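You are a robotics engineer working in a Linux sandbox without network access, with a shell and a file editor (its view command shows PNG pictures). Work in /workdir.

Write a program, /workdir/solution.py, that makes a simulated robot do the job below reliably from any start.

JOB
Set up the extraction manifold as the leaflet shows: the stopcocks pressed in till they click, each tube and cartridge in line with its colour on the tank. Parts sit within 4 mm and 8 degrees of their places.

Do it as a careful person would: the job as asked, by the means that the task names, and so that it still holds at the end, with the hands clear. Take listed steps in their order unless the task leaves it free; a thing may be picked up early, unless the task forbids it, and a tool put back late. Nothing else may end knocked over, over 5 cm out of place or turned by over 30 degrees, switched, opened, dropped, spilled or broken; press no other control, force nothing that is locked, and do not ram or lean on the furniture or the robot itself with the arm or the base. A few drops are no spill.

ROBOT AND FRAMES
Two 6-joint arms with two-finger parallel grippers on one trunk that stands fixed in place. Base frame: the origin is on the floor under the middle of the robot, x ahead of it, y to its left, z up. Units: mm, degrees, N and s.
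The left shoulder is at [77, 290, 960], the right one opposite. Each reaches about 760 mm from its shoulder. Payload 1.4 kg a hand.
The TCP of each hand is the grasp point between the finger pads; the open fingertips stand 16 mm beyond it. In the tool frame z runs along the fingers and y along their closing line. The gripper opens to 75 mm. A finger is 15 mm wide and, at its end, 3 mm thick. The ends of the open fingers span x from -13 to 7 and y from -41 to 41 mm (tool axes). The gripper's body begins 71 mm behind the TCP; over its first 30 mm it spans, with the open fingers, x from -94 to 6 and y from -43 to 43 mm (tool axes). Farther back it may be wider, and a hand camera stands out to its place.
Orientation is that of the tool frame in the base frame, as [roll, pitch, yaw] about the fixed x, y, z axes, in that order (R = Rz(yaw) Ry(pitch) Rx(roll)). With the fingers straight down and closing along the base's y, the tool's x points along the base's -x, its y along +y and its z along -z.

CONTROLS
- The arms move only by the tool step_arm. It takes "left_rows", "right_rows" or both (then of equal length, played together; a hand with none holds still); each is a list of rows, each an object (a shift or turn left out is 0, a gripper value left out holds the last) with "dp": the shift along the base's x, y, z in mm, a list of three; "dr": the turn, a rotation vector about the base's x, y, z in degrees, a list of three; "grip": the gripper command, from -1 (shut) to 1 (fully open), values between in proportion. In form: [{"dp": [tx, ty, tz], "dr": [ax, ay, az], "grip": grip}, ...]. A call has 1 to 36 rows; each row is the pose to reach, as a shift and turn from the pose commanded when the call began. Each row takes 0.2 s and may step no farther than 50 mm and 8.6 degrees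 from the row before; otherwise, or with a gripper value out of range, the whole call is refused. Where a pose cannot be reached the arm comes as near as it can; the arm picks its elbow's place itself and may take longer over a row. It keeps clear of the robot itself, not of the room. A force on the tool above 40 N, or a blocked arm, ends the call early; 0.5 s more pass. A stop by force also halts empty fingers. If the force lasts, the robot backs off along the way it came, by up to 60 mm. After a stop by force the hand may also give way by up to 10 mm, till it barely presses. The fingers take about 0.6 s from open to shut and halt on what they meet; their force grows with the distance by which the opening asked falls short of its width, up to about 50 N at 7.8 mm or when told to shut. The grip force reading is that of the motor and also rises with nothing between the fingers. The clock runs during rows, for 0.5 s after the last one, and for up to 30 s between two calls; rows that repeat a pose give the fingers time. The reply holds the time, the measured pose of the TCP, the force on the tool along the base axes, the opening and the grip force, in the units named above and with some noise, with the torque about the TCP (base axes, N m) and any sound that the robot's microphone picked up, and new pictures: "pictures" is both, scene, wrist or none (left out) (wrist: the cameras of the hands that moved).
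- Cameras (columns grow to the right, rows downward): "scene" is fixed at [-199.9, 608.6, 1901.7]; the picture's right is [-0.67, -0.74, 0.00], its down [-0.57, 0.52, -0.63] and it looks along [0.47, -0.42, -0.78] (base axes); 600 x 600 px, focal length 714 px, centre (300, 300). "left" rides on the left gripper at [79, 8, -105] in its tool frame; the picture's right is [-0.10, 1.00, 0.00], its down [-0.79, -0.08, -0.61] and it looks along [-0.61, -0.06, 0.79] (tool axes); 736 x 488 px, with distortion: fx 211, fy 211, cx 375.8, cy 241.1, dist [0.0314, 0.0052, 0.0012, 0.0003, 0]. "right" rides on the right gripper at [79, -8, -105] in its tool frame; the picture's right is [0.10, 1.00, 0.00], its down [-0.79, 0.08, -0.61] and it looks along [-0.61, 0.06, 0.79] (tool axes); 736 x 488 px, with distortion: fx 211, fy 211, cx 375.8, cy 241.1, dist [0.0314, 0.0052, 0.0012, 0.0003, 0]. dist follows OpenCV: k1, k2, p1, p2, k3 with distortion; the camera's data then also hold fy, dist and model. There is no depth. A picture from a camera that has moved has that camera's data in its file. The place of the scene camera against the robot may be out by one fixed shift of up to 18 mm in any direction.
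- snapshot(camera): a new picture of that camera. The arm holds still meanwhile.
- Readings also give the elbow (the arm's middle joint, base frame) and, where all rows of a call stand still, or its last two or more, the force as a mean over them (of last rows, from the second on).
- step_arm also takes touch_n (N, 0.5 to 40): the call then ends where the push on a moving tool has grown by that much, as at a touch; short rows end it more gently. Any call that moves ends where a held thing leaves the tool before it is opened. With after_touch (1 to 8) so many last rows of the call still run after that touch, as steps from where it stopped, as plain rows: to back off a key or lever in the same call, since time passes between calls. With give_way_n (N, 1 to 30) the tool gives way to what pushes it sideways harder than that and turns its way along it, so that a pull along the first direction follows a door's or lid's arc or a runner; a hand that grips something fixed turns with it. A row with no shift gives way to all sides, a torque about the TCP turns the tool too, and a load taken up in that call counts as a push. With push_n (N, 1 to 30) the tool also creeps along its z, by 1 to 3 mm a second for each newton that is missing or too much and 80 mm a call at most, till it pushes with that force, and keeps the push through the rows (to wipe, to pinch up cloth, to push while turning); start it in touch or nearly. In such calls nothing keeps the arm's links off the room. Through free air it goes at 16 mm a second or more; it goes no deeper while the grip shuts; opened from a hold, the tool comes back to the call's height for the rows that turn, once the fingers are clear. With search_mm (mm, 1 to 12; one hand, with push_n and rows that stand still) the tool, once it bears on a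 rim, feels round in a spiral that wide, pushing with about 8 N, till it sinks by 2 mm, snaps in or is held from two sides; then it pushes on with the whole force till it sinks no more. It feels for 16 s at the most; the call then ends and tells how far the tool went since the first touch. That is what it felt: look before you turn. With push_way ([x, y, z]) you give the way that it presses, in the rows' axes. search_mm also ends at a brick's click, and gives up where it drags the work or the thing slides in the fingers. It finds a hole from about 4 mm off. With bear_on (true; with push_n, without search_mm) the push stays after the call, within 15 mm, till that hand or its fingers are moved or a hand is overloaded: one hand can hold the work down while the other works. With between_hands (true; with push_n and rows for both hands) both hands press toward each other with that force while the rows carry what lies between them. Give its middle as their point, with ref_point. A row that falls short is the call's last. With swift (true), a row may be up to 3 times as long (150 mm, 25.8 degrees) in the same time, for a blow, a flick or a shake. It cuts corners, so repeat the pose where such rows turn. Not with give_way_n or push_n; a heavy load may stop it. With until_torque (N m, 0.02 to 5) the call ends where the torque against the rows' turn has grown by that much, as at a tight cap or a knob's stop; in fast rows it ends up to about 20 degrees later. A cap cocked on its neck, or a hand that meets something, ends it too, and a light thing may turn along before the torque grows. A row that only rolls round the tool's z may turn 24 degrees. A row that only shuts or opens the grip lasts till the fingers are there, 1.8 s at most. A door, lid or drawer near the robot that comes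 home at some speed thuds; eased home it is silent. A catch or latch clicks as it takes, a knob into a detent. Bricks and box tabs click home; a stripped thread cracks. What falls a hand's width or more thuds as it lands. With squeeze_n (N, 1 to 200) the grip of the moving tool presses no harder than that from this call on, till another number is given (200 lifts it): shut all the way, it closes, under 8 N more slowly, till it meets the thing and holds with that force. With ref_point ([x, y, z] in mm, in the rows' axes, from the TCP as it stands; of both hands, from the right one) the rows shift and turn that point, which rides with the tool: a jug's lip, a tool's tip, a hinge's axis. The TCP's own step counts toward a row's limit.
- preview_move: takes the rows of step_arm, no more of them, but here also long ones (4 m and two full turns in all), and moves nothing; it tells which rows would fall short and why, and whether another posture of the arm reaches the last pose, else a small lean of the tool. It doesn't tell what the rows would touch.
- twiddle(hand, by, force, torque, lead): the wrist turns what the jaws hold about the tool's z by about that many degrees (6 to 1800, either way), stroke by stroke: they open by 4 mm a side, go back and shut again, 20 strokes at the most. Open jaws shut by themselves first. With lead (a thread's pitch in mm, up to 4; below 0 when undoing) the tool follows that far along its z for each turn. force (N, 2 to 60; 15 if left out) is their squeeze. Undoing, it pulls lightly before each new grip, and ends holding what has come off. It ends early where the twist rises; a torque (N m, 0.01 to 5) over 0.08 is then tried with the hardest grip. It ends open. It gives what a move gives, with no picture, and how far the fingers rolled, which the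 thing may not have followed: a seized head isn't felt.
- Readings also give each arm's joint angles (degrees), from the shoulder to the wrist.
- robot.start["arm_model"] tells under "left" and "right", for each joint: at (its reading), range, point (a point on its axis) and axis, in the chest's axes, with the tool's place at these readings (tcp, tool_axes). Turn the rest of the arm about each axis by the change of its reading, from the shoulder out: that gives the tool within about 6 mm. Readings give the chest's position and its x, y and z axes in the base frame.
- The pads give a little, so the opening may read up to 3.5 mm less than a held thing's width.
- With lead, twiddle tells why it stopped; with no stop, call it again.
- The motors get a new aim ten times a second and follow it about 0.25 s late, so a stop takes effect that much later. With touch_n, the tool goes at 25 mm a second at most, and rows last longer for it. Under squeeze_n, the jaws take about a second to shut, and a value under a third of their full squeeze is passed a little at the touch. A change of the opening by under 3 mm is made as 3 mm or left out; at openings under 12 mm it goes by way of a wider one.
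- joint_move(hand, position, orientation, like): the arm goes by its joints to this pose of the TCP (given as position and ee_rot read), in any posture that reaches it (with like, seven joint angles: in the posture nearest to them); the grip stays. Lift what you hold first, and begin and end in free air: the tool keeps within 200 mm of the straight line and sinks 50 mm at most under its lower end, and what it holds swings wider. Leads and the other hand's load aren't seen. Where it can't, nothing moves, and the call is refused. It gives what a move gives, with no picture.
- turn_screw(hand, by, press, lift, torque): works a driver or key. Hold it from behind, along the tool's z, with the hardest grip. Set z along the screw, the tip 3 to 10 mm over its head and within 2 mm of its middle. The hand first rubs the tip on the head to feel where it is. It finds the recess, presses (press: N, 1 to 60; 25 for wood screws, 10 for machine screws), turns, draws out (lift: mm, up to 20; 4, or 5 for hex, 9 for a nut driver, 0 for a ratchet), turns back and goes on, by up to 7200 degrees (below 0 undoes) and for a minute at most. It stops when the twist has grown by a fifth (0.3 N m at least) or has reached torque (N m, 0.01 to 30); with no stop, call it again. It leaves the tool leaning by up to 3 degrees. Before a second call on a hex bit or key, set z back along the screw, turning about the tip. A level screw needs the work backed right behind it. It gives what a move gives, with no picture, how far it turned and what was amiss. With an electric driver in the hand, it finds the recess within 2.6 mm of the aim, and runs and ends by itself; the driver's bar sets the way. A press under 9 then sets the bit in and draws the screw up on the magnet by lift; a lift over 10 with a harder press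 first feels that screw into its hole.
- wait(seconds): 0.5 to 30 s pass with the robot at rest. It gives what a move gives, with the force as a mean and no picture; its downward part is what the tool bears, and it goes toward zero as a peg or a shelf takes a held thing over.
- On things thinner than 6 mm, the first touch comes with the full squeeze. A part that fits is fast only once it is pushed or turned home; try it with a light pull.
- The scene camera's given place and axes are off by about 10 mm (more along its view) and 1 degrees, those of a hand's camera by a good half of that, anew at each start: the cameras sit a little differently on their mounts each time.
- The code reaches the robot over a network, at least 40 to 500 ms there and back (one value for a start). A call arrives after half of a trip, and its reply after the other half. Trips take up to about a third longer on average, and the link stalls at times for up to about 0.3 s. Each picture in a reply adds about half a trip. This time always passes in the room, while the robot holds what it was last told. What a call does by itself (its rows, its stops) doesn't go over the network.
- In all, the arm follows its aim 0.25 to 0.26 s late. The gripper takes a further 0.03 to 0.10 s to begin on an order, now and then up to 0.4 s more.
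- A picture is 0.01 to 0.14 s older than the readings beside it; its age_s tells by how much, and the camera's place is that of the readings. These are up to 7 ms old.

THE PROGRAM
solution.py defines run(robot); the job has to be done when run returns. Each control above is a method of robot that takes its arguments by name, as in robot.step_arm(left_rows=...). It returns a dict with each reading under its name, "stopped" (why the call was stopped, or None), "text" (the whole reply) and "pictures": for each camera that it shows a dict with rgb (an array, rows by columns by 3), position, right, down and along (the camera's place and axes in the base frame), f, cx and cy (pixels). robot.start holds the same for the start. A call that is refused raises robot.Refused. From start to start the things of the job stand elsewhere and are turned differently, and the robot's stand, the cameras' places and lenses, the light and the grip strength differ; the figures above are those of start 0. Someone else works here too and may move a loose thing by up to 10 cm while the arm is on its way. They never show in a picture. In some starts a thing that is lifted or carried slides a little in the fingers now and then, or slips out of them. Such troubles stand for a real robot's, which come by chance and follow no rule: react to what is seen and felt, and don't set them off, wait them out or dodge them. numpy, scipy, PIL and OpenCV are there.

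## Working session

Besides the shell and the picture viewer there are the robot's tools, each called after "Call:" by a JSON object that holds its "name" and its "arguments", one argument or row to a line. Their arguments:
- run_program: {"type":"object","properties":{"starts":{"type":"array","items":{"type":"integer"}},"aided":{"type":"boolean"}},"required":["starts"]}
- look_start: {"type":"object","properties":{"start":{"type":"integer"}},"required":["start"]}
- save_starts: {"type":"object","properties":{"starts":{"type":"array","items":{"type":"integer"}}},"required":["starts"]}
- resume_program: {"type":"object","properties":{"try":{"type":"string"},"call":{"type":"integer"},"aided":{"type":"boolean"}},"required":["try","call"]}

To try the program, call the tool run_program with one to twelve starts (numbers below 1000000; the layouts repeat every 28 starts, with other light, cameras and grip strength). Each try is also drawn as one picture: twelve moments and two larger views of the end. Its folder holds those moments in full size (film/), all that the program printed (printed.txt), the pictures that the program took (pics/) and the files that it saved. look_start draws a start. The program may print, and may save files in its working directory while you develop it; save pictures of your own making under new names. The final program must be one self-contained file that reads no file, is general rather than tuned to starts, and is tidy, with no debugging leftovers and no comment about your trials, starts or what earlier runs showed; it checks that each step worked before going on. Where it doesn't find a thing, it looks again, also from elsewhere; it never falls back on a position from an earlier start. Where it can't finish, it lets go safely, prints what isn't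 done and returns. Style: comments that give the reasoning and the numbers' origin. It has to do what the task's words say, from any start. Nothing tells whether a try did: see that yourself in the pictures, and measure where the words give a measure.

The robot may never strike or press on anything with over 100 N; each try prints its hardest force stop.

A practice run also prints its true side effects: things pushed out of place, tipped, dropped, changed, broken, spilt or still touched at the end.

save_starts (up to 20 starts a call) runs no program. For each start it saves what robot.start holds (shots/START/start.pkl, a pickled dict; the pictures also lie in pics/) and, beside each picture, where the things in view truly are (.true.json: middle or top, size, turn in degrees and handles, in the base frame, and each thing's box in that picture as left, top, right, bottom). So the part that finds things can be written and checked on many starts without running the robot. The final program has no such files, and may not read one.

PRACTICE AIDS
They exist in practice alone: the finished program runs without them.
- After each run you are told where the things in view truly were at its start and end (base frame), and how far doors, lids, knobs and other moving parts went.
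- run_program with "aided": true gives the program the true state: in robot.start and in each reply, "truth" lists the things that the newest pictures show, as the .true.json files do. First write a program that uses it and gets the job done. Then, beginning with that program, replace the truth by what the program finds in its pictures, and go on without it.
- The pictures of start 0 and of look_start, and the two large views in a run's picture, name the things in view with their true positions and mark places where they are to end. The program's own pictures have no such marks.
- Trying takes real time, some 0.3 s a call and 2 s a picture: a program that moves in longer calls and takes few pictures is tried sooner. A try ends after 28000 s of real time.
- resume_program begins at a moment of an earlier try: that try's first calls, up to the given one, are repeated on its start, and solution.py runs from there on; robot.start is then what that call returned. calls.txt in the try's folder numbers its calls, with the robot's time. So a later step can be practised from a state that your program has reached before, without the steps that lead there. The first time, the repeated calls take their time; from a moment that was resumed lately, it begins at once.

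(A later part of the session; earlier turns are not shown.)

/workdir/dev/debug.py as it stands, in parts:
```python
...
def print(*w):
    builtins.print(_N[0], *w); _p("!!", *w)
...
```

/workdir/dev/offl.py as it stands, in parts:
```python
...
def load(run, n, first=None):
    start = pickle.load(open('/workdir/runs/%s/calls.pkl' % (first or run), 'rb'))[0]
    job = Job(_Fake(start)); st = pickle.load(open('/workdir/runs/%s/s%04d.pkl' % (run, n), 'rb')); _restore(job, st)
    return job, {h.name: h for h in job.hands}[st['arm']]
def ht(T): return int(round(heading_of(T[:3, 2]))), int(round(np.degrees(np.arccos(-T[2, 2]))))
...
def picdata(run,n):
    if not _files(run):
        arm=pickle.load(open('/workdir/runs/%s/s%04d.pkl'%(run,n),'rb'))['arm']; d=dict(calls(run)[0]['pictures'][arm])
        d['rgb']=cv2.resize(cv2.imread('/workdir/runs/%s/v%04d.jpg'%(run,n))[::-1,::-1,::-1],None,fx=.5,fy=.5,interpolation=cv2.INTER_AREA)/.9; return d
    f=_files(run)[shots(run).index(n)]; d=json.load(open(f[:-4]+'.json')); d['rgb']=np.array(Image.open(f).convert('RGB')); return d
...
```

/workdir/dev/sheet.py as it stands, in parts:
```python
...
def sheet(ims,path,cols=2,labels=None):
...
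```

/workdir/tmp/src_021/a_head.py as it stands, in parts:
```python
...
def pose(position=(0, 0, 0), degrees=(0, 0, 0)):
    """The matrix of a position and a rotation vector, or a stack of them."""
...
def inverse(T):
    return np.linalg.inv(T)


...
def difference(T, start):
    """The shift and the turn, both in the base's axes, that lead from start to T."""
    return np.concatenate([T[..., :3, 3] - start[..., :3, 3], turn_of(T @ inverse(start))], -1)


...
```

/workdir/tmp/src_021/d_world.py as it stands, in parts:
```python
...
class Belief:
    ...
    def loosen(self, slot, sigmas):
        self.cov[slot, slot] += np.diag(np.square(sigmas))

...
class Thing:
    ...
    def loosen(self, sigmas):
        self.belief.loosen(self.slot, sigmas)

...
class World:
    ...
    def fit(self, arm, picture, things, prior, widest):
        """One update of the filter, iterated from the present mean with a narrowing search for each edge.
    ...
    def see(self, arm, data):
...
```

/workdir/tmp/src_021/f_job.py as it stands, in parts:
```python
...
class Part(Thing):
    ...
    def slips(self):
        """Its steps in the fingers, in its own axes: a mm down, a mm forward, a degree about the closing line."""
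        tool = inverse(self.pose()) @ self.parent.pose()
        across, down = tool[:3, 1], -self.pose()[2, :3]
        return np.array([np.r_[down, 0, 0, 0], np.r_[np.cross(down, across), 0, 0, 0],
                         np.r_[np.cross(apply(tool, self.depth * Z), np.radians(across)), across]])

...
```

View /workdir/tmp/s0.png

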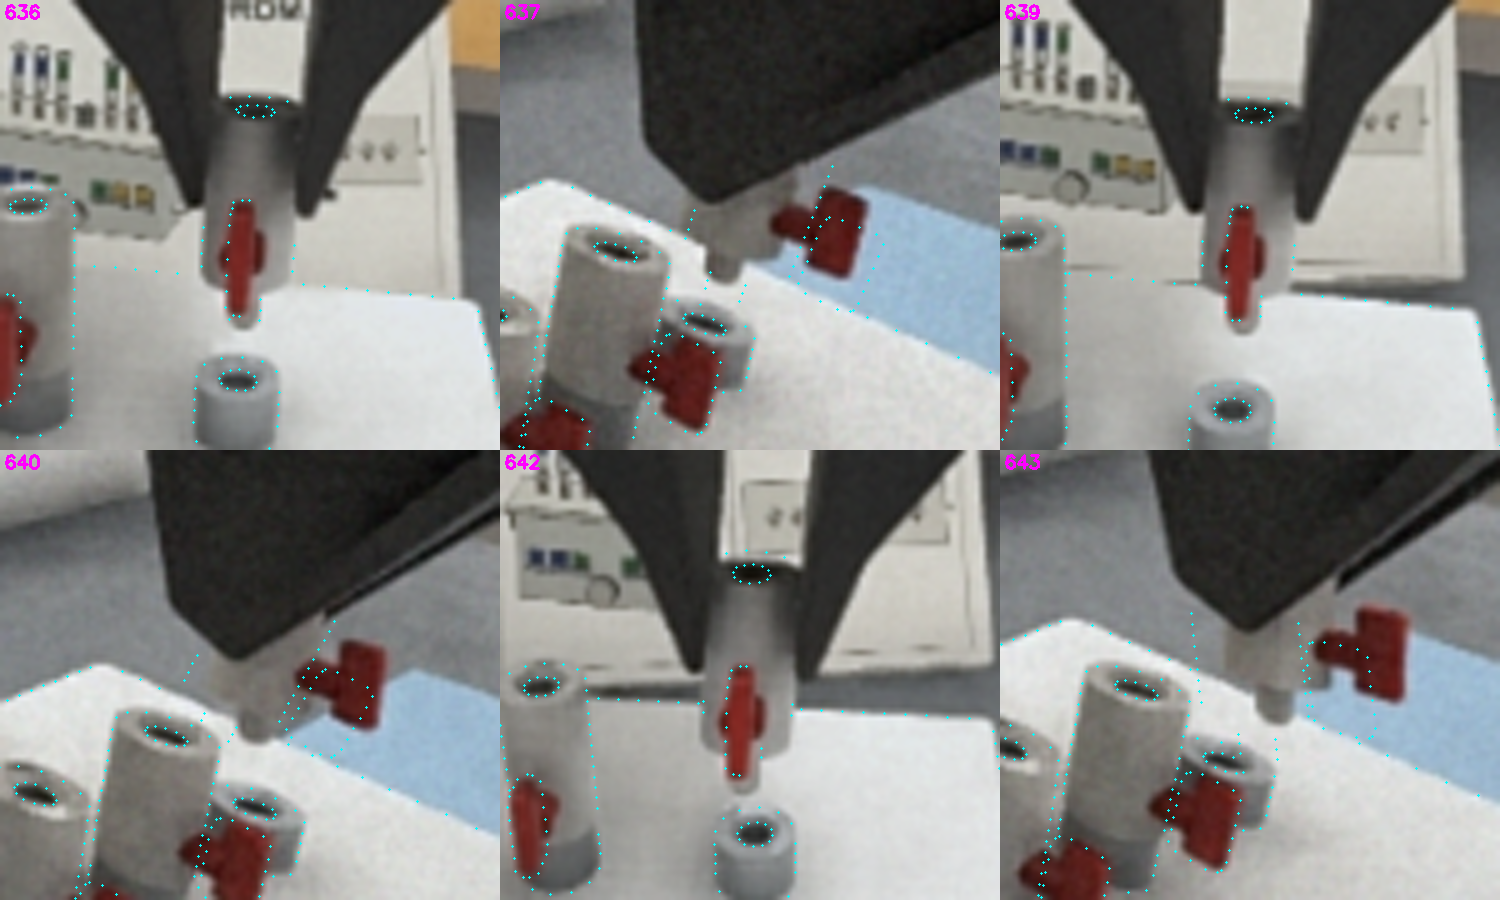

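```bash
cd /workdir && grep 'JUMP' runs/02[01]_*/log.txt | grep -v scene | sed 's/runs.//;s/_start/ /;s/.log.txt:/ /' | awk '$2!=122' | cut -c1-90 | awk '{printf "%s | ", $0; if (NR%2==0) print ""}' | sed 's/  */ /g;s/JUMP //g'
```

```text
020 58 176 r tube [ 0. -8.9 1. -3. -0. -0. ] | 020 58 179 r tube [-0. 6.2 -0.1 2. 0. -0. ] | 
020 58 349 l lid [-0.2 -0.9 -4. 0. 0. 0. ] | 020 58 779 l cartridge [ 1.3 -1.5 1.1 0. 0. 0. ] | 
020 58 788 l cartridge [-1.3 1.6 -0. 0.8 0.6 -0. ] | 020 58 842 l cartridge [ 0.7 -0.2 1.1 1. 2.8 0. ] | 
020 58 845 l cartridge [-0.9 0.3 -1.9 -0.3 -0.9 -0. ] | 020 58 958 l cartridge [ 1.7 -1. 0. 0. 0. 0. ] | 
020 60 110 r tube [2. 0. 0. 0. 0. 0.] | 020 60 171 r tube [-0.9 -2.5 -0. -0.9 0.3 0. ] | 
020 60 568 l stopcock [ 0.3 -1.5 3. 1. 0.2 0. ] | 020 60 706 l cartridge [-0.5 0.9 2. 0. 0. 0. ] | 
020 62 628 l stopcock [ 0.9 2.5 4. 5.6 -2.1 -0. ] | 020 62 783 l cartridge [-1.6 1.4 -0. 0.6 0.8 -0. ] | 
020 62 955 l cartridge [ 0.8 -0.5 0. 0.5 0.9 0. ] | 020 65 171 r tube [ 0.2 1.2 0.1 2. -0.4 0. ] | 
020 65 389 r stopcock [ -5.8 -5.4 2.6 -11.7 12.4 0.3] | 020 65 392 r stopcock [ 3. 2.6 -3.5 9.6 -10.2 0.2] | 
020 68 1069 l cartridge [-1.4 1.7 0. 1.5 1.3 0. ] | 020 68 1097 l cartridge [-0.9 0.5 1. 0. 0. 0. ] | 
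020 68 1139 l cartridge [-0.9 0.5 -1. 0. 0. 0. ] | 020 68 1151 l cartridge [-1. 0.6 0. 0.5 0.9 0. ] | 
020 71 85 r tube [ 0.3 0.2 -1. -0.5 0.9 -0. ] | 020 71 429 l stopcock [-0.9 1.6 -0. 1.7 1. -0. ] | 
020 71 715 l cartridge [ 1.3 -1.5 1. 0. 0. 0. ] | 020 71 735 l cartridge [-2.1 2.5 -0. 1.5 1.3 0. ] | 
020 71 790 l cartridge [ 0.8 -0.5 0. 0.5 0.9 -0. ] | 020 71 822 l cartridge [ 1. -1.7 0. 0. 0. 0. ] | 
020 71 853 l cartridge [ 0.7 -0.4 1. 0.5 0.9 -0. ] | 020 71 882 l cartridge [ 1.7 -1. 0. 0. 0. 0. ] | 
020 72 149 r tube [ 2.4 0.9 -1. 0.3 -0.9 -0. ] | 020 72 189 r tube [-2.4 -0.9 -0. -0.3 0.9 0. ] | 
020 72 671 l cartridge [ 0.5 -0.8 1. 0. 0. 0. ] | 020 72 674 l cartridge [ 0.6 -1. 0. -0.9 -0.5 0. ] | 
020 72 718 l cartridge [ 1.8 -1.1 0. -0.5 -0.9 -0. ] | 020 72 875 l cartridge [ 1.7 -1. 0. 0. 0. 0. ] | 
020 73 174 r tube [-0.4 -2. -0. 0. 0. 0. ] | 020 73 217 r tube [-0.1 -0.4 2. 1. -0.2 0. ] | 
020 73 339 l lid [-0.2 -0.9 -3. 0. 0. 0. ] | 020 73 434 l stopcock [-1. 1.3 -0.9 -2.4 -1.8 0. ] | 
020 73 726 l cartridge [-0.8 0.6 0. 0. 0. 0. ] | 020 73 821 l cartridge [ 1.9 -2.3 1. 0. 0. 0. ] | 
020 73 866 l cartridge [-0.9 0.5 0. 0. 0. 0. ] | 020 73 903 l cartridge [ 1.7 -1. 0. 0. 0. 0. ] | 
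020 74 43 r rack [ 2.9 -7.9 2.2 -5.6 -2.1 0. ] | 020 74 44 l rack [-3.2 8.7 -3.7 3.8 1.4 0. ] | 
020 74 46 r rack [ 3.1 -8.2 1.7 -4.7 -1.8 -0. ] | 020 74 904 l cartridge [-0.6 0.7 -0. -0.8 -0.6 0. ] | 
020 74 916 l cartridge [ 0.6 -0.8 0. 0. 0. 0. ] | 020 74 926 l cartridge [ 1.3 -1.6 1. -0.8 -0.6 0. ] | 
020 74 993 l cartridge [-0.9 0.5 0. 0.5 0.9 0. ] | 020 76 94 r tube [ 0.5 2.6 -0. 1. -0.2 -0. ] | 
020 76 178 r tube [-0. 1.2 0. 2. 0. 0. ] | 020 76 384 r stopcock [ 0.7 2.3 0. 1. -0.3 0. ] | 
020 76 450 r stopcock [ 0.8 2.1 -0. 2.8 -1. -0. ] | 020 77 129 r tube [ 0.4 0. 0. -0. 1. -0. ] | 
020 77 170 r tube [ 1.2 0.4 -0. 0.7 -1.9 0. ] | 020 77 376 l stopcock [ 0.6 -1.5 3. 2.8 1.2 0. ] | 
020 77 678 l cartridge [ 0.5 -0.9 0. 0. 0. 0. ] | 020 77 755 l cartridge [ 0.8 -0.5 0. 0.5 0.9 0. ] | 
020 77 859 l cartridge [ 2.6 -1.5 -1. 0. 0. 0. ] | 020 83 126 r tube [ 0.1 0.4 0. -0.9 0.3 0. ] | 
020 83 165 r tube [-1.6 -8.7 1. -3. 0.5 -0. ] | 020 83 168 r tube [ 1.3 7.1 -0.2 2. -0.4 0. ] | 
020 83 748 l cartridge [-0.6 0.8 0. 0. 0. 0. ] | 020 83 803 l cartridge [-0.9 0.5 -0. 0. 0. 0. ] | 
020 83 838 l cartridge [-0.9 0.5 0. 0. 0. 0. ] | 021 112 37 l rack [ 0. 10.7 -1.2 5. -0. -0. ] | 
021 112 39 r rack [ -0. -10.8 0. -5. 0. -0. ] | 021 112 40 l rack [ 0. 14.1 -0.2 7. -0. 0. ] | 
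021 112 42 r rack [ -0. -13.3 -0.9 -7. 0. -0. ] | 021 112 43 l rack [ 0.1 16.3 -0.8 7. -0. 0. ] | 
021 112 45 r rack [ -0.1 -14.5 0.9 -6. 0. -0. ] | 021 112 49 l rack [-0. -2.9 1.3 -4. 0. -0. ] | 
021 112 59 r rack [ 0. 8.3 -1.9 6. -0. 0. ] | 021 112 154 r tube [ 1.5 1.3 -3. 0. 0. 0. ] | 
021 112 156 l tube [ 0.5 0.4 2. -1.3 1.5 0. ] | 021 112 157 r tube [-0.3 -0.2 1. 0.6 -0.8 -0. ] | 
021 112 241 r tube [-0.4 -1.1 -0. -1.9 0.7 0. ] | 021 112 760 l cartridge [-0.5 0.8 0. -0.9 -0.5 0. ] | 
021 113 283 r tube [ 0. -0.3 0.1 -2. -0.3 -0. ] | 021 113 349 l lid [ 0. 0.1 -1. -2.8 1. -0. ] | 
021 113 372 l lid [ -2.8 -8.4 -0.5 -10.4 3.5 0. ] | 021 113 446 l lid [ 1.8 6.7 -0.5 6.8 -1.8 -0.1] | 
021 115 84 r tube [-1. -0.6 0. -1. 1.7 -0. ] | 021 115 387 r stopcock [-0.5 -0.8 -2. 0. 0. 0. ] | 
021 115 395 l stopcock [ 3.8 6.2 4. 13.6 -8.4 0. ] | 021 115 396 r stopcock [-1.8 -2.9 0. -5.1 3.1 0. ] | 
021 115 687 l cartridge [ 0.1 -0.1 0. -0.6 -0.8 0. ] | 021 115 708 l cartridge [ 0.9 -0.3 -0. 0. 0. 0. ] | 
021 115 748 l cartridge [ 0.1 -0. 0. -0.3 -0.9 0. ] | 021 115 751 l cartridge [-1. 0.3 -1. 0. 0. 0. ] | 
021 115 768 l cartridge [ 4. -1.4 0. -0.7 -1.9 0. ] | 021 115 788 l cartridge [ 1.3 -1.5 0. 0. 0. 0. ] | 
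021 116 89 r tube [-0.2 -0. -2. 0. 2. -0. ] | 021 116 329 l lid [-0.6 -1.8 -1.9 -2.8 1. 0. ] | 
021 116 648 l stopcock [-0.2 0.5 1. -0.9 -0.3 0. ] | 021 116 931 l cartridge [ 0.9 -0.3 -0. 0. 0. 0. ] | 
021 116 969 l cartridge [ 1.9 -0.7 -0. 0. 0. 0. ] | 021 116 1078 l cartridge [ 1.6 -0.9 1. 0.5 0.9 -0. ] | 
021 117 125 r tube [ 0.9 0.5 -1. 0. 0. 0. ] | 021 117 727 l cartridge [ 0.1 -0. 0. -0.3 -0.9 0. ] | 
021 117 730 l cartridge [-1.1 0.4 -1. 0.3 0.9 0. ] | 021 117 733 l cartridge [ 0.9 -0.3 0. 0. 0. 0. ] | 
021 117 744 l cartridge [ 2.1 -0.8 -0. -0.7 -1.9 -0. ] | 021 119 147 r tube [2.3 1.9 0. 0. 0. 0. ] | 
021 120 680 l cartridge [ 0.1 -0.1 0. -1.5 -1.3 -0. ] | 021 120 683 l cartridge [ 1.5 -1.8 0.9 -3.1 -2.6 -0. ] | 
021 120 686 l cartridge [-2.9 3.4 1.4 3.8 3.2 -0. ] | 021 120 734 l cartridge [ 2.8 -1.7 -0. -1.5 -2.6 0. ] | 
021 120 742 l cartridge [-5.8 3.4 0.1 3. 5.2 -0. ] | 021 120 787 l cartridge [ 0.9 -0.3 1. 0. 0. 0. ] | 
021 121 671 l cartridge [ 2.7 -1.6 2. -0.5 -0.9 0. ] | 021 121 674 l cartridge [-0.9 0.5 1. 0. 0. 0. ] | 
021 121 684 l cartridge [ 0.2 -0.1 0. -1. -1.7 0. ] | 021 121 709 l cartridge [-0.9 0.3 -0. 0. 0. 0. ] | 
021 121 715 l cartridge [-0.9 0.3 -0. 0. 0. 0. ] | 021 121 728 l cartridge [ 2. -0.8 -0. -0.7 -1.9 0. ] | 
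021 121 749 l cartridge [-2. 0.7 -1. 0.7 1.9 -0. ] | 021 123 124 r tube [ 0.5 2.5 -0. 1. -0.2 -0. ] | 
021 123 605 l stopcock [ 0.4 -2. 3. 2. 0.4 -0. ] | 021 123 684 l cartridge [-0.9 0.3 -0. 0. 0. 0. ] | 
021 123 730 l cartridge [ 0.1 -0. -0. -0.3 -0.9 0. ] | 021 123 773 l cartridge [ 2.1 -2.5 -0. -1.5 -1.3 -0. ] | 
021 124 34 r rack [ 0.2 -1. -3. 0. 0. 0. ] | 021 124 517 r stopcock [-0.9 -2.3 1. -0.9 0.4 0. ] | 
021 130 132 r tube [ 0.2 1. -1. 0. 0. 0. ] | 021 130 449 l stopcock [-1. 1.7 0. 1.7 1. 0. ] | 
021 130 636 l stopcock [ 0.2 -1.1 1. 2. 0.3 -0. ] | 021 130 867 l cartridge [ 2.9 -1.1 -0. -0.3 -0.9 -0. ] | 
```

```bash
cd /workdir/dev && for r in 124 113 119 122; do ls ../runs/021_start$r/v*.jpg | sed 's/.*v0*//;s/.jpg//' | awk -v r=$r '(r==124&&$1>640&&$1<662)||(r==113&&$1>494&&$1<526)||(r==119&&$1>549&&$1<568)||(r==122&&$1>795&&$1<821)' | tr '\n' ' '; echo; done; cat sheet.py
```

```text
643 645 647 649 651 653 655 657 660 
497 499 501 503 505 507 509 511 514 516 519 521 524 
552 554 556 558 560 562 564 566 
797 798 803 805 807 809 811 813 815 817 819 
import cv2,numpy as np
def sheet(ims,path,cols=2,labels=None):
    h=max(i.shape[0] for i in ims);w=max(i.shape[1] for i in ims)
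    rows=(len(ims)+cols-1)//cols
    W=np.zeros((rows*h,cols*w,3),np.uint8)
    for k,i in enumerate(ims):
        if i.ndim==2: i=np.dstack([i]*3)
        i=np.ascontiguousarray(i)
        if labels: cv2.putText(i,str(labels[k]),(4,18),0,0.6,(255,0,255),2)
        W[k//cols*h:k//cols*h+i.shape[0],k%cols*w:k%cols*w+i.shape[1]]=i
    cv2.imwrite(path,W[...,::-1])
def zoom(i,box,k): return cv2.resize(i[box[1]:box[3],box[0]:box[2]],None,fx=k,fy=k,interpolation=cv2.INTER_CUBIC)
```

```bash
cd /workdir/dev && cat > t30.py <<'E'
from offl import *
from sheet import sheet
ims=[];lab=[]
for a in sys.argv[1:]:
    r,n=a.split(':'); d=picdata('021_start'+r if r.isdigit() else r,int(n)); ims.append(np.ascontiguousarray(d['rgb'][::-1,::-1])); lab.append(a)
sheet(ims,'/workdir/tmp/s0.png',2,lab)
E
python t30.py 124:643 124:645 113:497 113:499 119:552 119:554
```

```text
(no output)
```

View /workdir/tmp/s0.png

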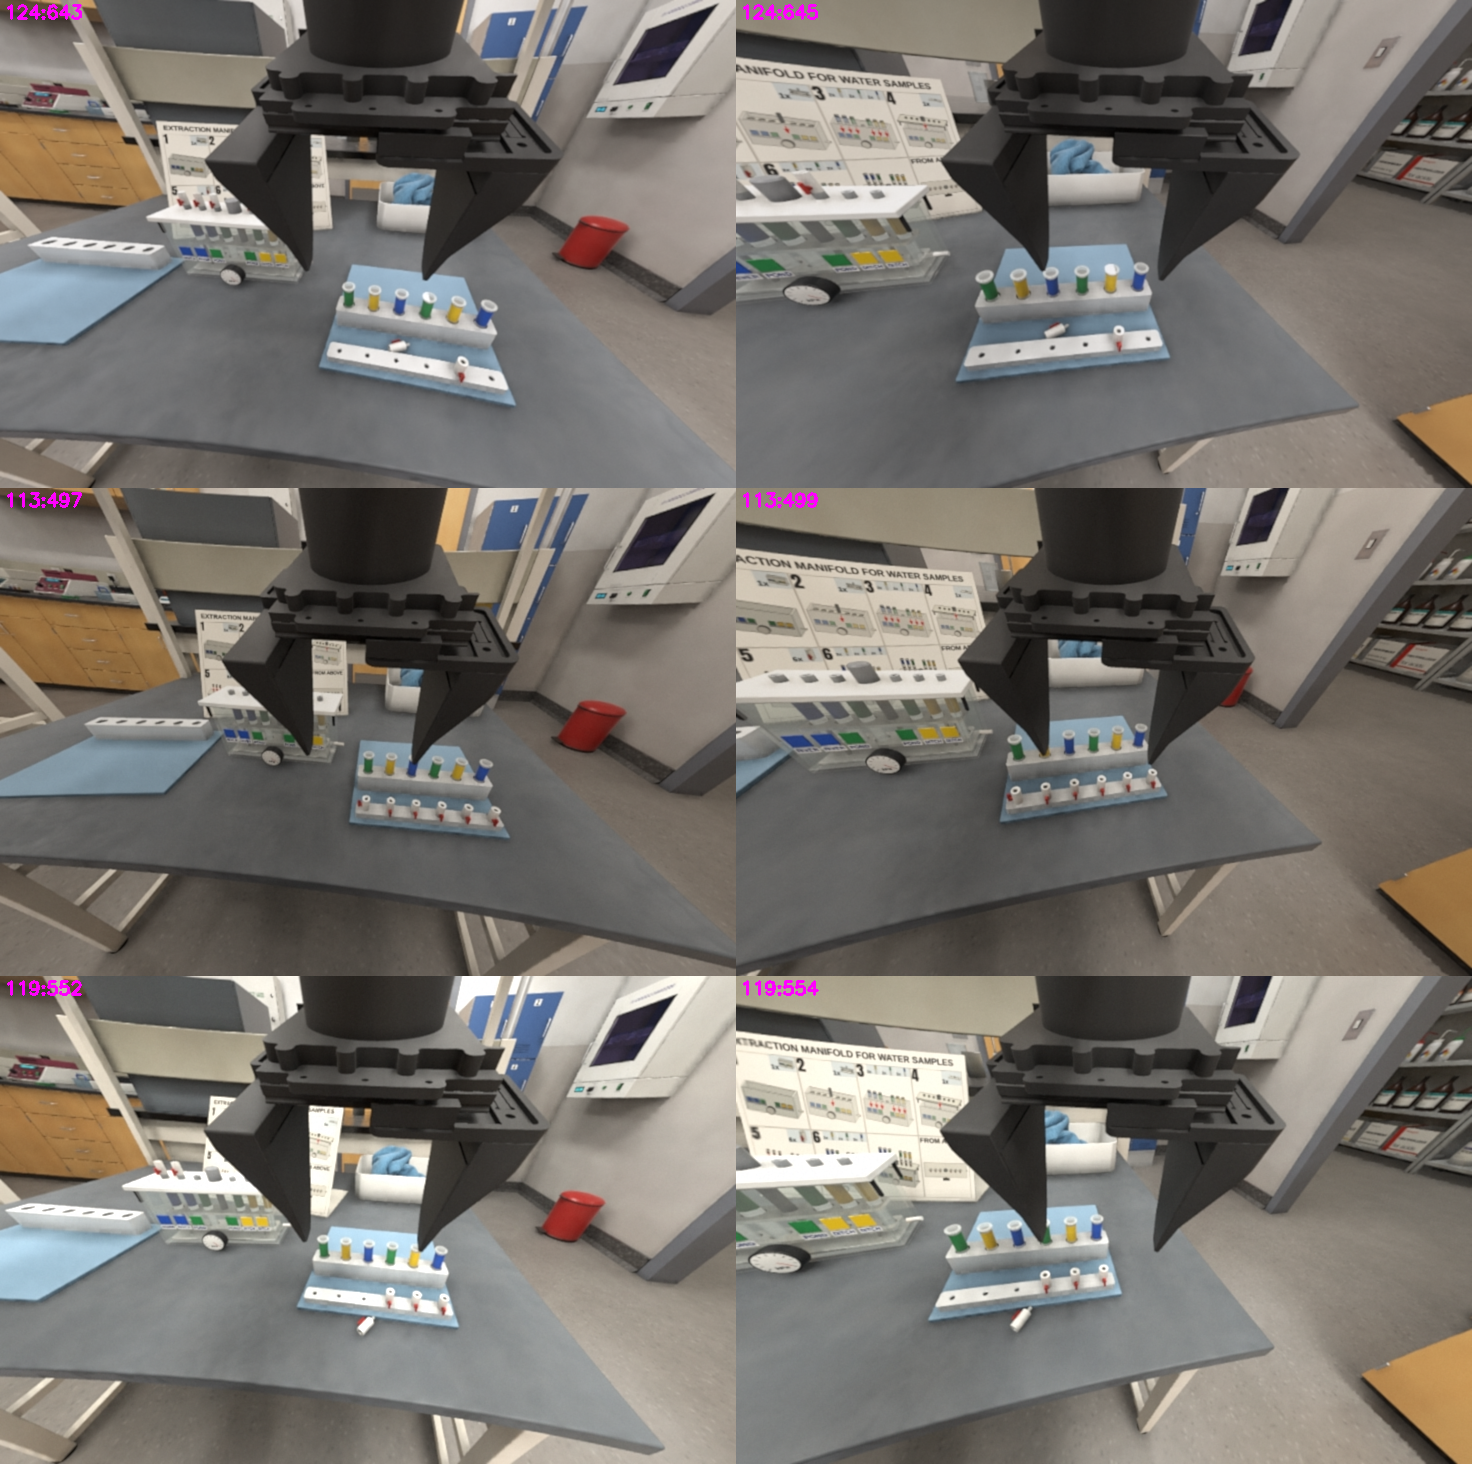

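```bash
cd /workdir && awk '$1>=305 && $1<=440' runs/021_start116/log.txt | grep '^[0-9]* \* \|JUMP\|!!' | cut -c1-150 | head -24;  awk '$1>=325 && $1<=362' runs/021_start116/log.txt | cut -c1-150; awk '$1>=335 && $1<=476' runs/021_start113/log.txt | grep '^[0-9]* \* \|JUMP\|!!' | cut -c1-150 | head -24
```

```text
306 * lower tube 3.0 [-0.2  0.3  3.   0.2  0.  -0. ] [-0.1  0.   1.4]
309 * lower tube 0.8 [-0.3  0.3  0.7 -0.   0.   0.2] [-0.5  0.2  0.9]
311 * release lid  rack [ 0.5 -0.  -0.8  0.1 -0.4 -0.8] real 856 cpu 98
313 * plan lid 8 left (70, 40) spin 0.0 fall 0 room [8. 8.] slack [205.3  54.1]
323 * pick lid 23.3 [-0.9  0.2  0.3 -0.2  0.3  0. ]
324 * watch right [384.  -74.7 978.2] (30, 50)
329   JUMP l lid [-0.6 -1.8 -1.9 -2.8  1.   0. ]
332   JUMP l scene [ 1.  1. -1.  0.  0.  0.]
349 * lower lid 3.0 [ 3.4 -1.7  5.6 -0.5 -1.2  0.2] [-2.2  1.8 -1.9]
353   JUMP l scene [-1.  0. -1.  0.  0.  0.]
356   JUMP l scene [-1. -1.  0.  0.  0.  0.]
372 * lower lid 3.0 [ 1.1 -0.7  5.4 -0.2 -0.7  0.8] [-1.   1.8 -3.2]
373   JUMP l scene [ 3.  1. -1.  0.  0.  0.]
397 * lower lid 3.0 [ 0.8 -0.6  5.9 -0.4 -0.5 -0. ] [-0.8  0.5 -2. ]
398   JUMP l scene [-1. -1.  2.  0.  0.  0.]
404   JUMP l scene [1. 1. 0. 0. 0. 0.]
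420 * lower lid 3.0 [ 3.7 -1.3  5.8 -0.4 -1.4  0.3] [ 0.8 -0.2 -2.4]
421   JUMP l scene [1. 0. 1. 0. 0. 0.]
325     step l 8 [ 0.6 -0.  45. ] [-0. -0. -0.]  -> [465.8, 326.4, 830.9] F [1.1, -0.5, -4.2] w 23.3 53.2 
326   look l jump [ 0.2 -0.2 -0.3] tube B 1.00 rack 0.35 lid* 0.86 tube 0.19 held [ 0.2 -0.1 -0.2  0.   0.1 -0.1]
327     step l 4 [ 1.1  0.1 96.1] [ 0. -0. -0.]  -> [466.3, 326.8, 927.9] F [0.2, 0.3, -4.6] w 23.3 53.3 
328     step l 13 [  58.6 -299.     2.6] [ 4.3 -3.  15.1]  -> [523.7, 31.4, 929.9] F [-4.4, 3.2, -4.0] w 23.1 53.3 
329   JUMP l lid [-0.6 -1.8 -1.9 -2.8  1.   0. ]
329   look l jump [-0.7 -1.2  0.3] tank 0.98 tube B 0.78 cartrB 1.00 rack 0.55 lid* 0.40 tube 0.88 cartr 0.73 held [-0.9 -1.4 -1.7 -2.6  0.9 -0.4]
330   look r jump [-0.1 -0.3 -0. ] tank 0.99 cartrB 1.00 rack 0.45 lid* 0.41 tube 0.49 held [ 0.   0.3 -0.1  0.2 -0.  -0.1]
331     step l 5 [ 0.8 -2.8 -5.9] [-1.2 -2.3  1.5]  -> [523.9, 29.1, 920.8] F [-0.2, 0.4, -3.5] w 23.1 53.6 
332   JUMP l scene [ 1.  1. -1.  0.  0.  0.]
332   look l jump [ 0.7  1.1 -0.4] tank 1.00 cartrB 1.00 rack 0.56 lid* 0.37 tube 0.78 cartr 0.86 held [-0.1  0.1 -0.1  0.  -0.  -0.1]
333   look r jump [0.1 0.1 0.1] tank 0.97 cartrB 1.00 rack 0.41 lid* 0.44 tube 0.46 held [ 0.   0.2 -0.1  0.1 -0.  -0.1]
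334     step l 3 [-0.5 -2.1  3.7] [-0.6 -0.9 -0.1]  -> [523.9, 27.2, 923.6] F [2.4, -1.4, -3.4] w 23.1 52.9 
335   look l jump [ 0.2  0.5 -0.1] tank 0.87 cartrB 0.96 rack 0.59 lid* 0.42 tube 0.75 cartr 0.91 held [ 0.   0.1 -0.   0.  -0.  -0. ]
336   look r jump [-0.   0.   0.1] tank 0.98 cartrB 1.00 rack 0.44 lid* 0.45 tube 0.44 held [ 0.   0.1 -0.1  0.1  0.  -0. ]
337     step l 3 [-0.5 -0.5 -2.5] [-0.1  0.  -0. ]  -> [522.8, 27.1, 921.8] F [3.7, -2.5, -3.1] w 23.1 52.8 
338     step l 3 [ 0.3 -0.4 -2.5] [-0.1 -0.   0. ]  -> [523.7, 27.0, 919.8] F [2.2, -2.4, -3.2] w 23.1 52.5 
339     step l 3 [-0.4 -0.2 -2.5] [-0.   0.2 -0. ]  -> [523.2, 27.0, 917.6] F [1.7, -2.1, -3.0] w 23.1 53.3 
340     step l 3 [-0.  -0.1 -2.5] [-0.   0.2 -0. ]  -> [525.3, 26.5, 917.6] F [-2.3, 1.7, -3.5] w 23.1 52.6 
341     step l 3 [-1.4  0.3 -2.5] [ 0.   0.1 -0.1]  -> [522.8, 27.4, 913.9] F [1.7, -0.2, -1.9] w 23.1 52.9 
342     step l 3 [ 0.4 -0.3 -2.5] [-0.   0.  -0.1]  -> [522.7, 26.5, 913.0] F [0.7, -0.8, -1.9] w 23.1 52.6 
343     step l 3 [ 0.5  0.3 -2.5] [-0.   0.  -0.1]  -> [523.5, 27.2, 910.0] F [0.7, 0.3, -3.4] w 23.1 52.8 
344     step l 5 [ -0.2  -0.2 -12. ] [-0.   0.  -0.1]  -> [523.4, 26.4, 898.6] F [-0.1, -0.6, -3.0] w 23.1 52.4 
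345     step l 3 [-0.1  0.4 -4.5] [ 0.1  0.  -0. ]  -> [523.0, 26.8, 894.7] F [0.0, -0.8, -2.3] w 23.1 53.1 
346     step l 3 [ 0.2  0.2 -2.5] [ 0. -0. -0.]  -> [523.7, 26.4, 893.0] F [-0.3, -1.2, -0.4] w 23.1 53.1 
347     step l 3 [-0.4  0.5 -2.4] [ 0.1  0.1 -0.1]  -> [525.0, 26.5, 892.3] F [-0.8, 0.4, 1.7] w 23.1 53.0 
348     step l 3 [-1.4  0.4 -2.4] [ 0.1  0.3 -0.1]  -> [526.4, 26.7, 891.7] F [-0.5, -0.4, 4.4] w 23.1 53.5 
349     step l 3 [0. 0. 4.] [0. 0. 0.]  -> [525.8, 25.8, 892.4] F [-2.6, 2.0, -2.3] w 23.1 53.0 
349 * lower lid 3.0 [ 3.4 -1.7  5.6 -0.5 -1.2  0.2] [-2.2  1.8 -1.9]
350   look l jump [0.3 0.  0.5] tank 0.93 cartrB 0.85 rack 0.45 lid* 0.39 tube 0.11 cartr 0.77 held [ 0.  -0.1  0.1 -0.1  0.1 -0. ]
351   look r jump [-0.1 -0.   0.2] tank 0.98 cartrB 1.00 rack 0.35 lid* 0.49 tube 0.03 held [ 0.   0.1 -0.   0.  -0.  -0.1]
352     step l 7 [ 0.3  0.3 31.4] [0. 0. 0.]  -> [523.7, 27.3, 917.8] F [-0.2, -0.3, -6.6] w 23.1 52.9 
353   JUMP l scene [-1.  0. -1.  0.  0.  0.]
353   look l jump [-0.4 -0.6 -1. ] tank 0.94 cartrB 1.00 rack 0.56 lid* 0.39 tube 0.52 cartr 0.90 held [-0.  -0.  -0.3 -0.2 -0.  -0.1]
354   look r jump [-0.1  0.2 -0.1] tank 0.97 cartrB 1.00 rack 0.42 lid* 0.47 tube 0.31 held [-0.  0. -0.  0. -0. -0.]
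355     step l 4 [-0.2  0.6  7.4] [-0.3 -0.3  0.2]  -> [523.2, 27.7, 926.1] F [1.4, -0.5, -4.3] w 23.1 53.2 
356   JUMP l scene [-1. -1.  0.  0.  0.  0.]
356   look l jump [-0.6 -1.   0. ] tank 0.88 cartrB 1.00 rack 0.60 lid* 0.37 tube 0.54 cartr 0.80 held [ 0.   0.1 -0.  -0.  -0.  -0.1]
357   look r jump [ 0.  0. -0.] tank 0.96 cartrB 1.00 rack 0.41 lid* 0.49 tube 0.32 held [-0.  0.  0.  0. -0. -0.]
358     step l 3 [ 0.6  0.6 -2.3] [0.1 0.  0.2]  -> [523.3, 27.7, 926.0] F [0.7, 1.0, -3.5] w 23.1 53.0 
359     step l 3 [ 0.5  0.6 -2.3] [0.2 0.  0.2]  -> [523.0, 27.8, 925.0] F [-1.3, 0.0, -2.7] w 23.1 53.2 
360     step l 3 [ 0.6  0.3 -2.4] [0.  0.  0.1]  -> [523.3, 29.2, 921.6] F [0.3, -0.4, -1.7] w 23.1 52.8 
361     step l 3 [ 0.4 -0.8 -2.4] [-0.  -0.1  0.1]  -> [523.8, 28.5, 919.9] F [-0.5, 0.2, -2.1] w 23.1 53.5 
362     step l 3 [-0.1 -0.4 -2.4] [ 0.  -0.1  0.1]  -> [523.5, 27.8, 917.7] F [-0.9, 0.5, -1.5] w 23.1 52.8 
348 * lower lid 3.0 [-0.6  0.4 10.8 -0.2 -0.3 -0.3] [-2.2  0.9 -3.2]
349   JUMP l lid [ 0.   0.1 -1.  -2.8  1.  -0. ]
355   JUMP l scene [ 1.  1. -1.  0.  0.  0.]
371 * lower lid 3.0 [ 4.8  0.5  8.5  0.  -1.5  0.4] [-0.9  0.4 -2.3]
372   JUMP l lid [ -2.8  -8.4  -0.5 -10.4   3.5   0. ]
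395 * lower lid 3.0 [ 1.3 -1.7  7.5 -0.6 -0.7  0.1] [ 1.1 -0.5 -3.8]
420 * lower lid 3.0 [ 1.5  0.4  6.1 -0.1 -0.9  0.3] [-0.9  1.1 -3.9]
445 * lower lid 3.0 [ 2.2 -1.   2.2 -0.  -0.7 -0.2] [ 0.7 -0.  -2. ]
446   JUMP l scene [ 6. -1. -3.  0.  0.  0.]
446   JUMP l lid [ 1.8  6.7 -0.5  6.8 -1.8 -0.1]
452   JUMP l scene [ 0. -2.  0.  0.  0.  0.]
473 * lower lid 3.0 [-0.3 -0.5  2.4 -0.1  0.  -0.1] [ 0.8 -0.1 -2.6]
474   JUMP l scene [ 2.  0. -1.  0.  0.  0.]
475 * lower lid 0.8 [ 1.2 -0.1  1.3 -0.   0.1  0.1] [ 0.7 -0.2 -2.3]
```

```bash
cd /workdir/dev && awk '$1>=325 && $1<=351' ../runs/021_start113/log.txt | grep look | cut -c1-150; cat > t31.py <<'E'
from offl import *
from sheet import sheet
ims=[];lab=[]
box=[int(v) for v in sys.argv[1].split(',')]; k=float(sys.argv[2])
for a in sys.argv[3:]:
    r,n=a.split(':'); r='021_start'+r if r.isdigit() else r
    im=cv2.imread('/workdir/runs/%s/v%04d.jpg'%(r,int(n)))[2*box[1]:2*box[3],2*box[0]:2*box[2],::-1]
    ims.append(cv2.resize(im,None,fx=k/2,fy=k/2,interpolation=cv2.INTER_AREA if k<2 else cv2.INTER_CUBIC)); lab.append(a)
sheet(ims,'/workdir/tmp/s0.png',max(1,1600//ims[0].shape[1]),lab)
E
python t31.py 100,170,600,420 1.6 116:326 116:329 116:330 116:350
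```

```text
325   look l jump [ 0.2 -0.5 -0.1] tank 0.97 tube B 0.96 rack 0.49 lid 0.89 tube 0.50 
328   look l jump [ 0.3  0.1 -0.6] tank 0.96 tube B 1.00 rack 0.58 lid* 0.84 tube 0.50 held [ 0.   0.   0.2 -0.  -0.  -0.1]
331   look l jump [-0.4 -0.9  0.4] tank 0.96 cartrB 0.98 rack 0.54 lid* 0.86 tube 0.80 cartr 0.90 held [-0.1 -0.1 -0.6 -0.1  0.   0. ]
332   look r jump [ 0.1 -0.7 -0.1] tank 0.93 rack 0.63 lid* 0.79 tube 0.29 held [ 0.   0.1 -0.   0.  -0.  -0. ]
334   look l jump [-0.  -0.3 -0.6] tank 0.89 cartrB 0.64 rack 0.51 lid* 0.84 tube 0.74 cartr 0.89 held [-0.1  0.   0.5 -0.1  0.   0. ]
335   look r jump [-0.1 -0.   0. ] tank 0.95 rack 0.59 lid* 0.80 tube 0.24 held [ 0.   0.1 -0.   0.  -0.  -0. ]
337   look l jump [0.1 0.6 0.2] tank 0.92 cartrB 0.63 rack 0.52 lid* 0.33 tube 0.79 cartr 0.83 held [ 0.  0. -0.  0.  0.  0.]
338   look r jump [-0.   0.   0.1] tank 0.96 rack 0.60 lid* 0.43 tube 0.26 held [-0.1 -0.2 -1.  -0.2  0.1 -0.1]
349   look l jump [-0.3 -0.3  0.3] tank 0.86 cartrB 0.56 rack 0.43 lid* 0.44 tube 0.17 cartr 0.88 held [-0.4 -0.3 -0.8 -3.2  1.  -0.8]
350   look r jump [-0.2  0.1  0.4] tank 0.98 rack 0.43 lid* 0.45 tube 0.10 held [-0.   0.  -0.   0.  -0.  -0.1]
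```

View /workdir/tmp/s0.png

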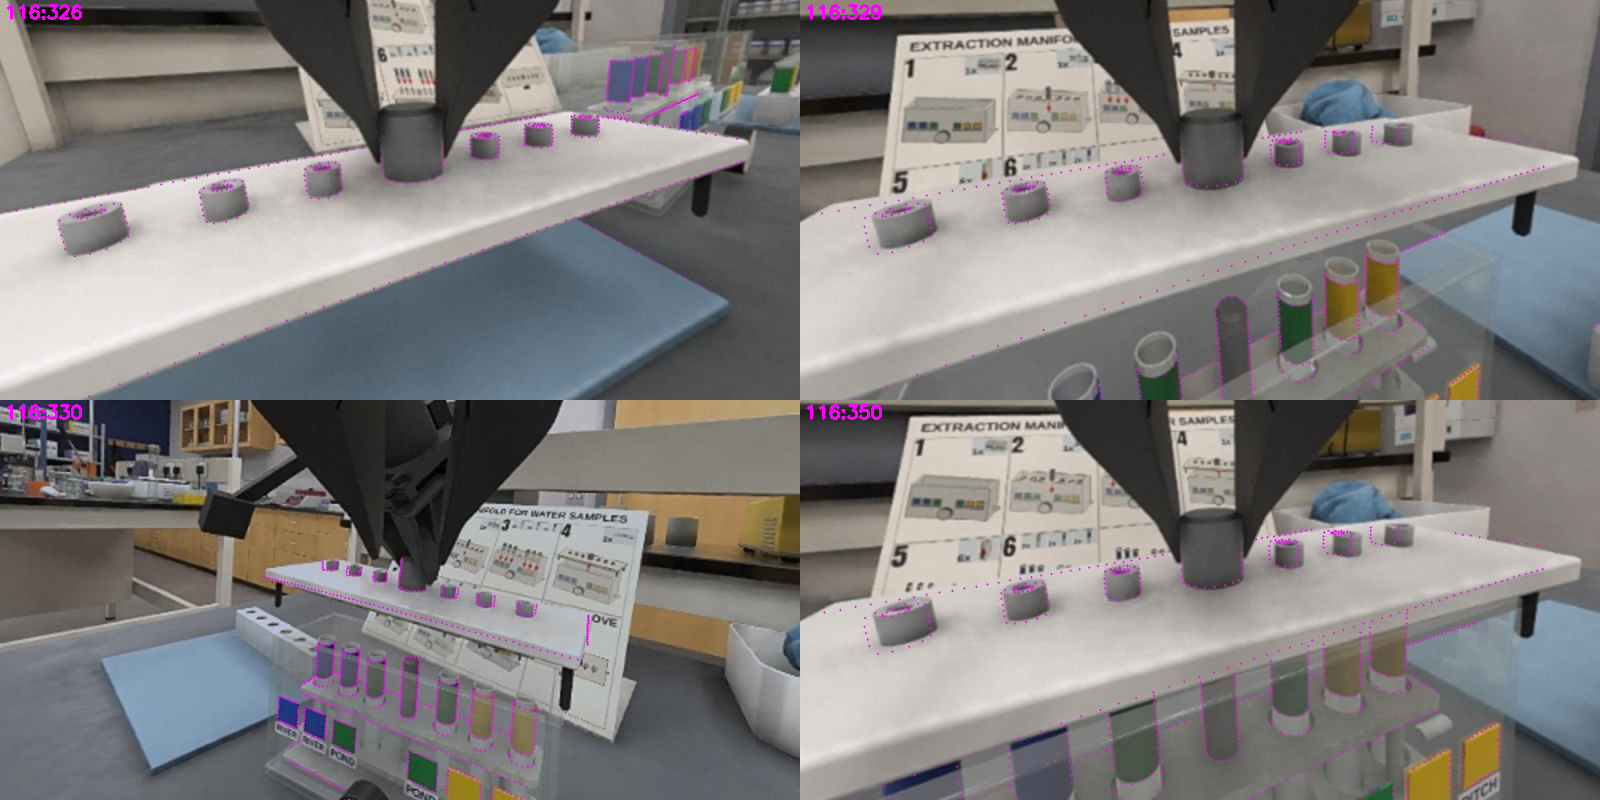

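```bash
cd /workdir/dev && export OMP_NUM_THREADS=1 OPENBLAS_NUM_THREADS=1 && cat resume.py && cat > t32.py <<'E'
from offl import *
# true in-hand change by multi-start fits
for a in sys.argv[1:]:
    run,n=a.split(':'); n=int(n); job,arm=load(run,n); W=job.world; B=W.belief; pic=W.see(arm,picdata(run,n)); part=arm.held
    m0,c0=B.mean.copy(),B.cov.copy(); T0=inverse(arm.pose())@part.pose(); res=[]
    for sw in range(-18,19,3):
      for dn in (0,4,8):
        B.mean=m0.copy(); B.cov=c0.copy(); B.mean[part.slot]+=np.array([dn,0,sw])@part.slips(); part.loosen([2,2,2,2,2,2]); prior=B.mean.copy()
        cov,t=W.fit(arm,pic,[part],prior,8); due,ag=t.get(part,(1,0)); T=inverse(arm.pose())@part.pose()
        g=pose(part.height*Z); res.append((ag/due,due,sw,dn,difference(T@g,T0@g)))
    res.sort(key=lambda r:-r[0]); print(a,part.name,ht(arm.pose()),'down in tool',-arm.pose()[2,:3])
    for r in res[:3]: print('   %.2f'%r[0],*r[1:])
E
python t32.py 021_start116:329 021_start113:337 020_start58:349 020_start73:339 021_start124:34 020_start74:43 021_start112:39 021_start112:154 021_start115:387 021_start115:396
```

```text
def _restore(job, st):
    W = job.world; n = len(st["mean"]); C = np.zeros((n, n)); C[np.triu_indices(n)] = st["cov"]
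    W.belief.mean, W.belief.cov = st["mean"].copy(), C + C.T - np.diag(np.diag(C))
    hands = {h.name: h for h in job.hands}
    for t, row in zip(W.things, st["things"]):
        p, d = row if len(row) == 2 else (row[0], dict(local=row[1], found=row[2], votes=row[3]))
        t.parent = None if p is None else hands[p] if isinstance(p, str) else W.things[p]
        vars(t).update(d)
        if isinstance(t, Part) and isinstance(p, str): hands[p].held = t
    th = lambda i: None if i is None else W.things[i]
    for t, seats, where in zip(W.things, st.get("seats", []), st.get("where", [])):
        t.whereabouts = [(th(p), l, s) for p, l, s in where]
        if "home" in seats: t.home = Seat(th(seats["home"][0]), *seats["home"][1:])
        if "seat" in seats: t.seat = Seat(th(seats["seat"][0]), *seats["seat"][1:])
    for name, d in st["arms"].items():
        hands[name].calibrated = True
        for k, v in d.items():
            if v is not None: setattr(hands[name], k, v)
        hands[name].fingers.shape = finger_shape(hands[name].width)
def _resumed(robot, tries):
    """tries: list of (first folder, state file); picks the one whose reading fits."""
    best = None
    for first, state in tries:
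        st = pickle.load(open("/workdir/runs/" + state, "rb"))
        if "left_position" not in robot.start: best = (0, first, st); break
        d = sum(norm(st["arms"][h]["reading"][:3, 3] - robot.start[h + "_position"]) for h in ("left", "right"))
        if best is None or d < best[0]: best = (d, first, st)
    _p("resumed", best[:2])
    robot.start = pickle.load(open("/workdir/runs/" + best[1] + "/calls.pkl", "rb"))[0]
    job = Job(robot); _restore(job, best[2]); return job
021_start116:329 lid (-12, 40) down in tool [ 0.64 -0.02  0.77]
   0.94 156 9 0 [0.85 0.99 2.85 4.66 9.74 1.32]
   0.92 156 6 0 [0.6  1.01 2.62 4.64 9.16 1.48]
   0.82 155 12 0 [ 1.62  0.84  1.89  3.96 10.78  0.73]
021_start113:337 lid (-19, 35) down in tool [ 0.58 -0.    0.82]
   0.86 165 9 0 [-0.94  0.31  2.73  4.43 10.1   0.94]
   0.75 158 12 0 [ 0.03  0.24  1.32  3.53 11.34  0.24]
   0.70 362 0 0 [ 0.6  -0.47  0.67  1.36  0.41  2.28]
020_start58:349 lid (-11, 38) down in tool [0.62 0.   0.78]
   0.96 159 12 0 [ 1.93  0.1   4.74  1.16 10.92 -1.56]
   0.94 160 9 0 [ 1.65  0.13  4.54  1.21 10.3  -1.43]
   0.92 161 12 4 [ 1.97  0.13  5.2   1.18 11.29 -1.5 ]
020_start73:339 lid (-13, 34) down in tool [0.55 0.01 0.83]
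   0.91 373 0 0 [ 2.22  0.3   2.87 -0.19 -0.04 -0.15]
   0.91 372 -3 4 [ 2.14  0.32  2.94 -0.23 -0.49 -0.09]
   0.90 372 -3 8 [ 2.16  0.31  3.1  -0.23 -0.22 -0.12]
021_start124:34 rack (9, 54) down in tool [0.81 0.   0.59]
   0.75 133 6 0 [-0.76 -0.49  1.34 -0.46  6.87  0.63]
   0.75 153 3 0 [-1.76 -0.36  5.   -0.37  6.24  0.57]
   0.72 114 12 0 [ 0.31 -0.86  2.93  0.28 13.57  2.05]
020_start74:43 rack (16, 49) down in tool [ 0.75 -0.01  0.66]
   0.58 281 0 0 [ 1.22 -0.12  0.36 -2.63 -0.37 -2.15]
   0.50 117 15 0 [ 0.76 -0.77  1.92  1.54 15.89  2.25]
   0.49 279 3 0 [ 1.67 -0.21 -2.76 -1.17  1.15 -1.27]
021_start112:39 rack (7, 44) down in tool [0.7  0.01 0.72]
   0.78 305 3 0 [ 0.31  0.44 -1.87  0.03  4.88 -0.22]
   0.77 305 6 0 [ 0.28  0.46 -2.1   0.17  5.01 -0.19]
   0.72 300 9 0 [ 0.77  0.34 -3.54  0.06  6.65 -0.21]Traceback (most recent call last):
  File "/workdir/dev/t32.py", line 5, in <module>
    m0,c0=B.mean.copy(),B.cov.copy(); T0=inverse(arm.pose())@part.pose(); res=[]
                                                             ^^^^^^^^^
AttributeError: 'NoneType' object has no attribute 'pose'
```

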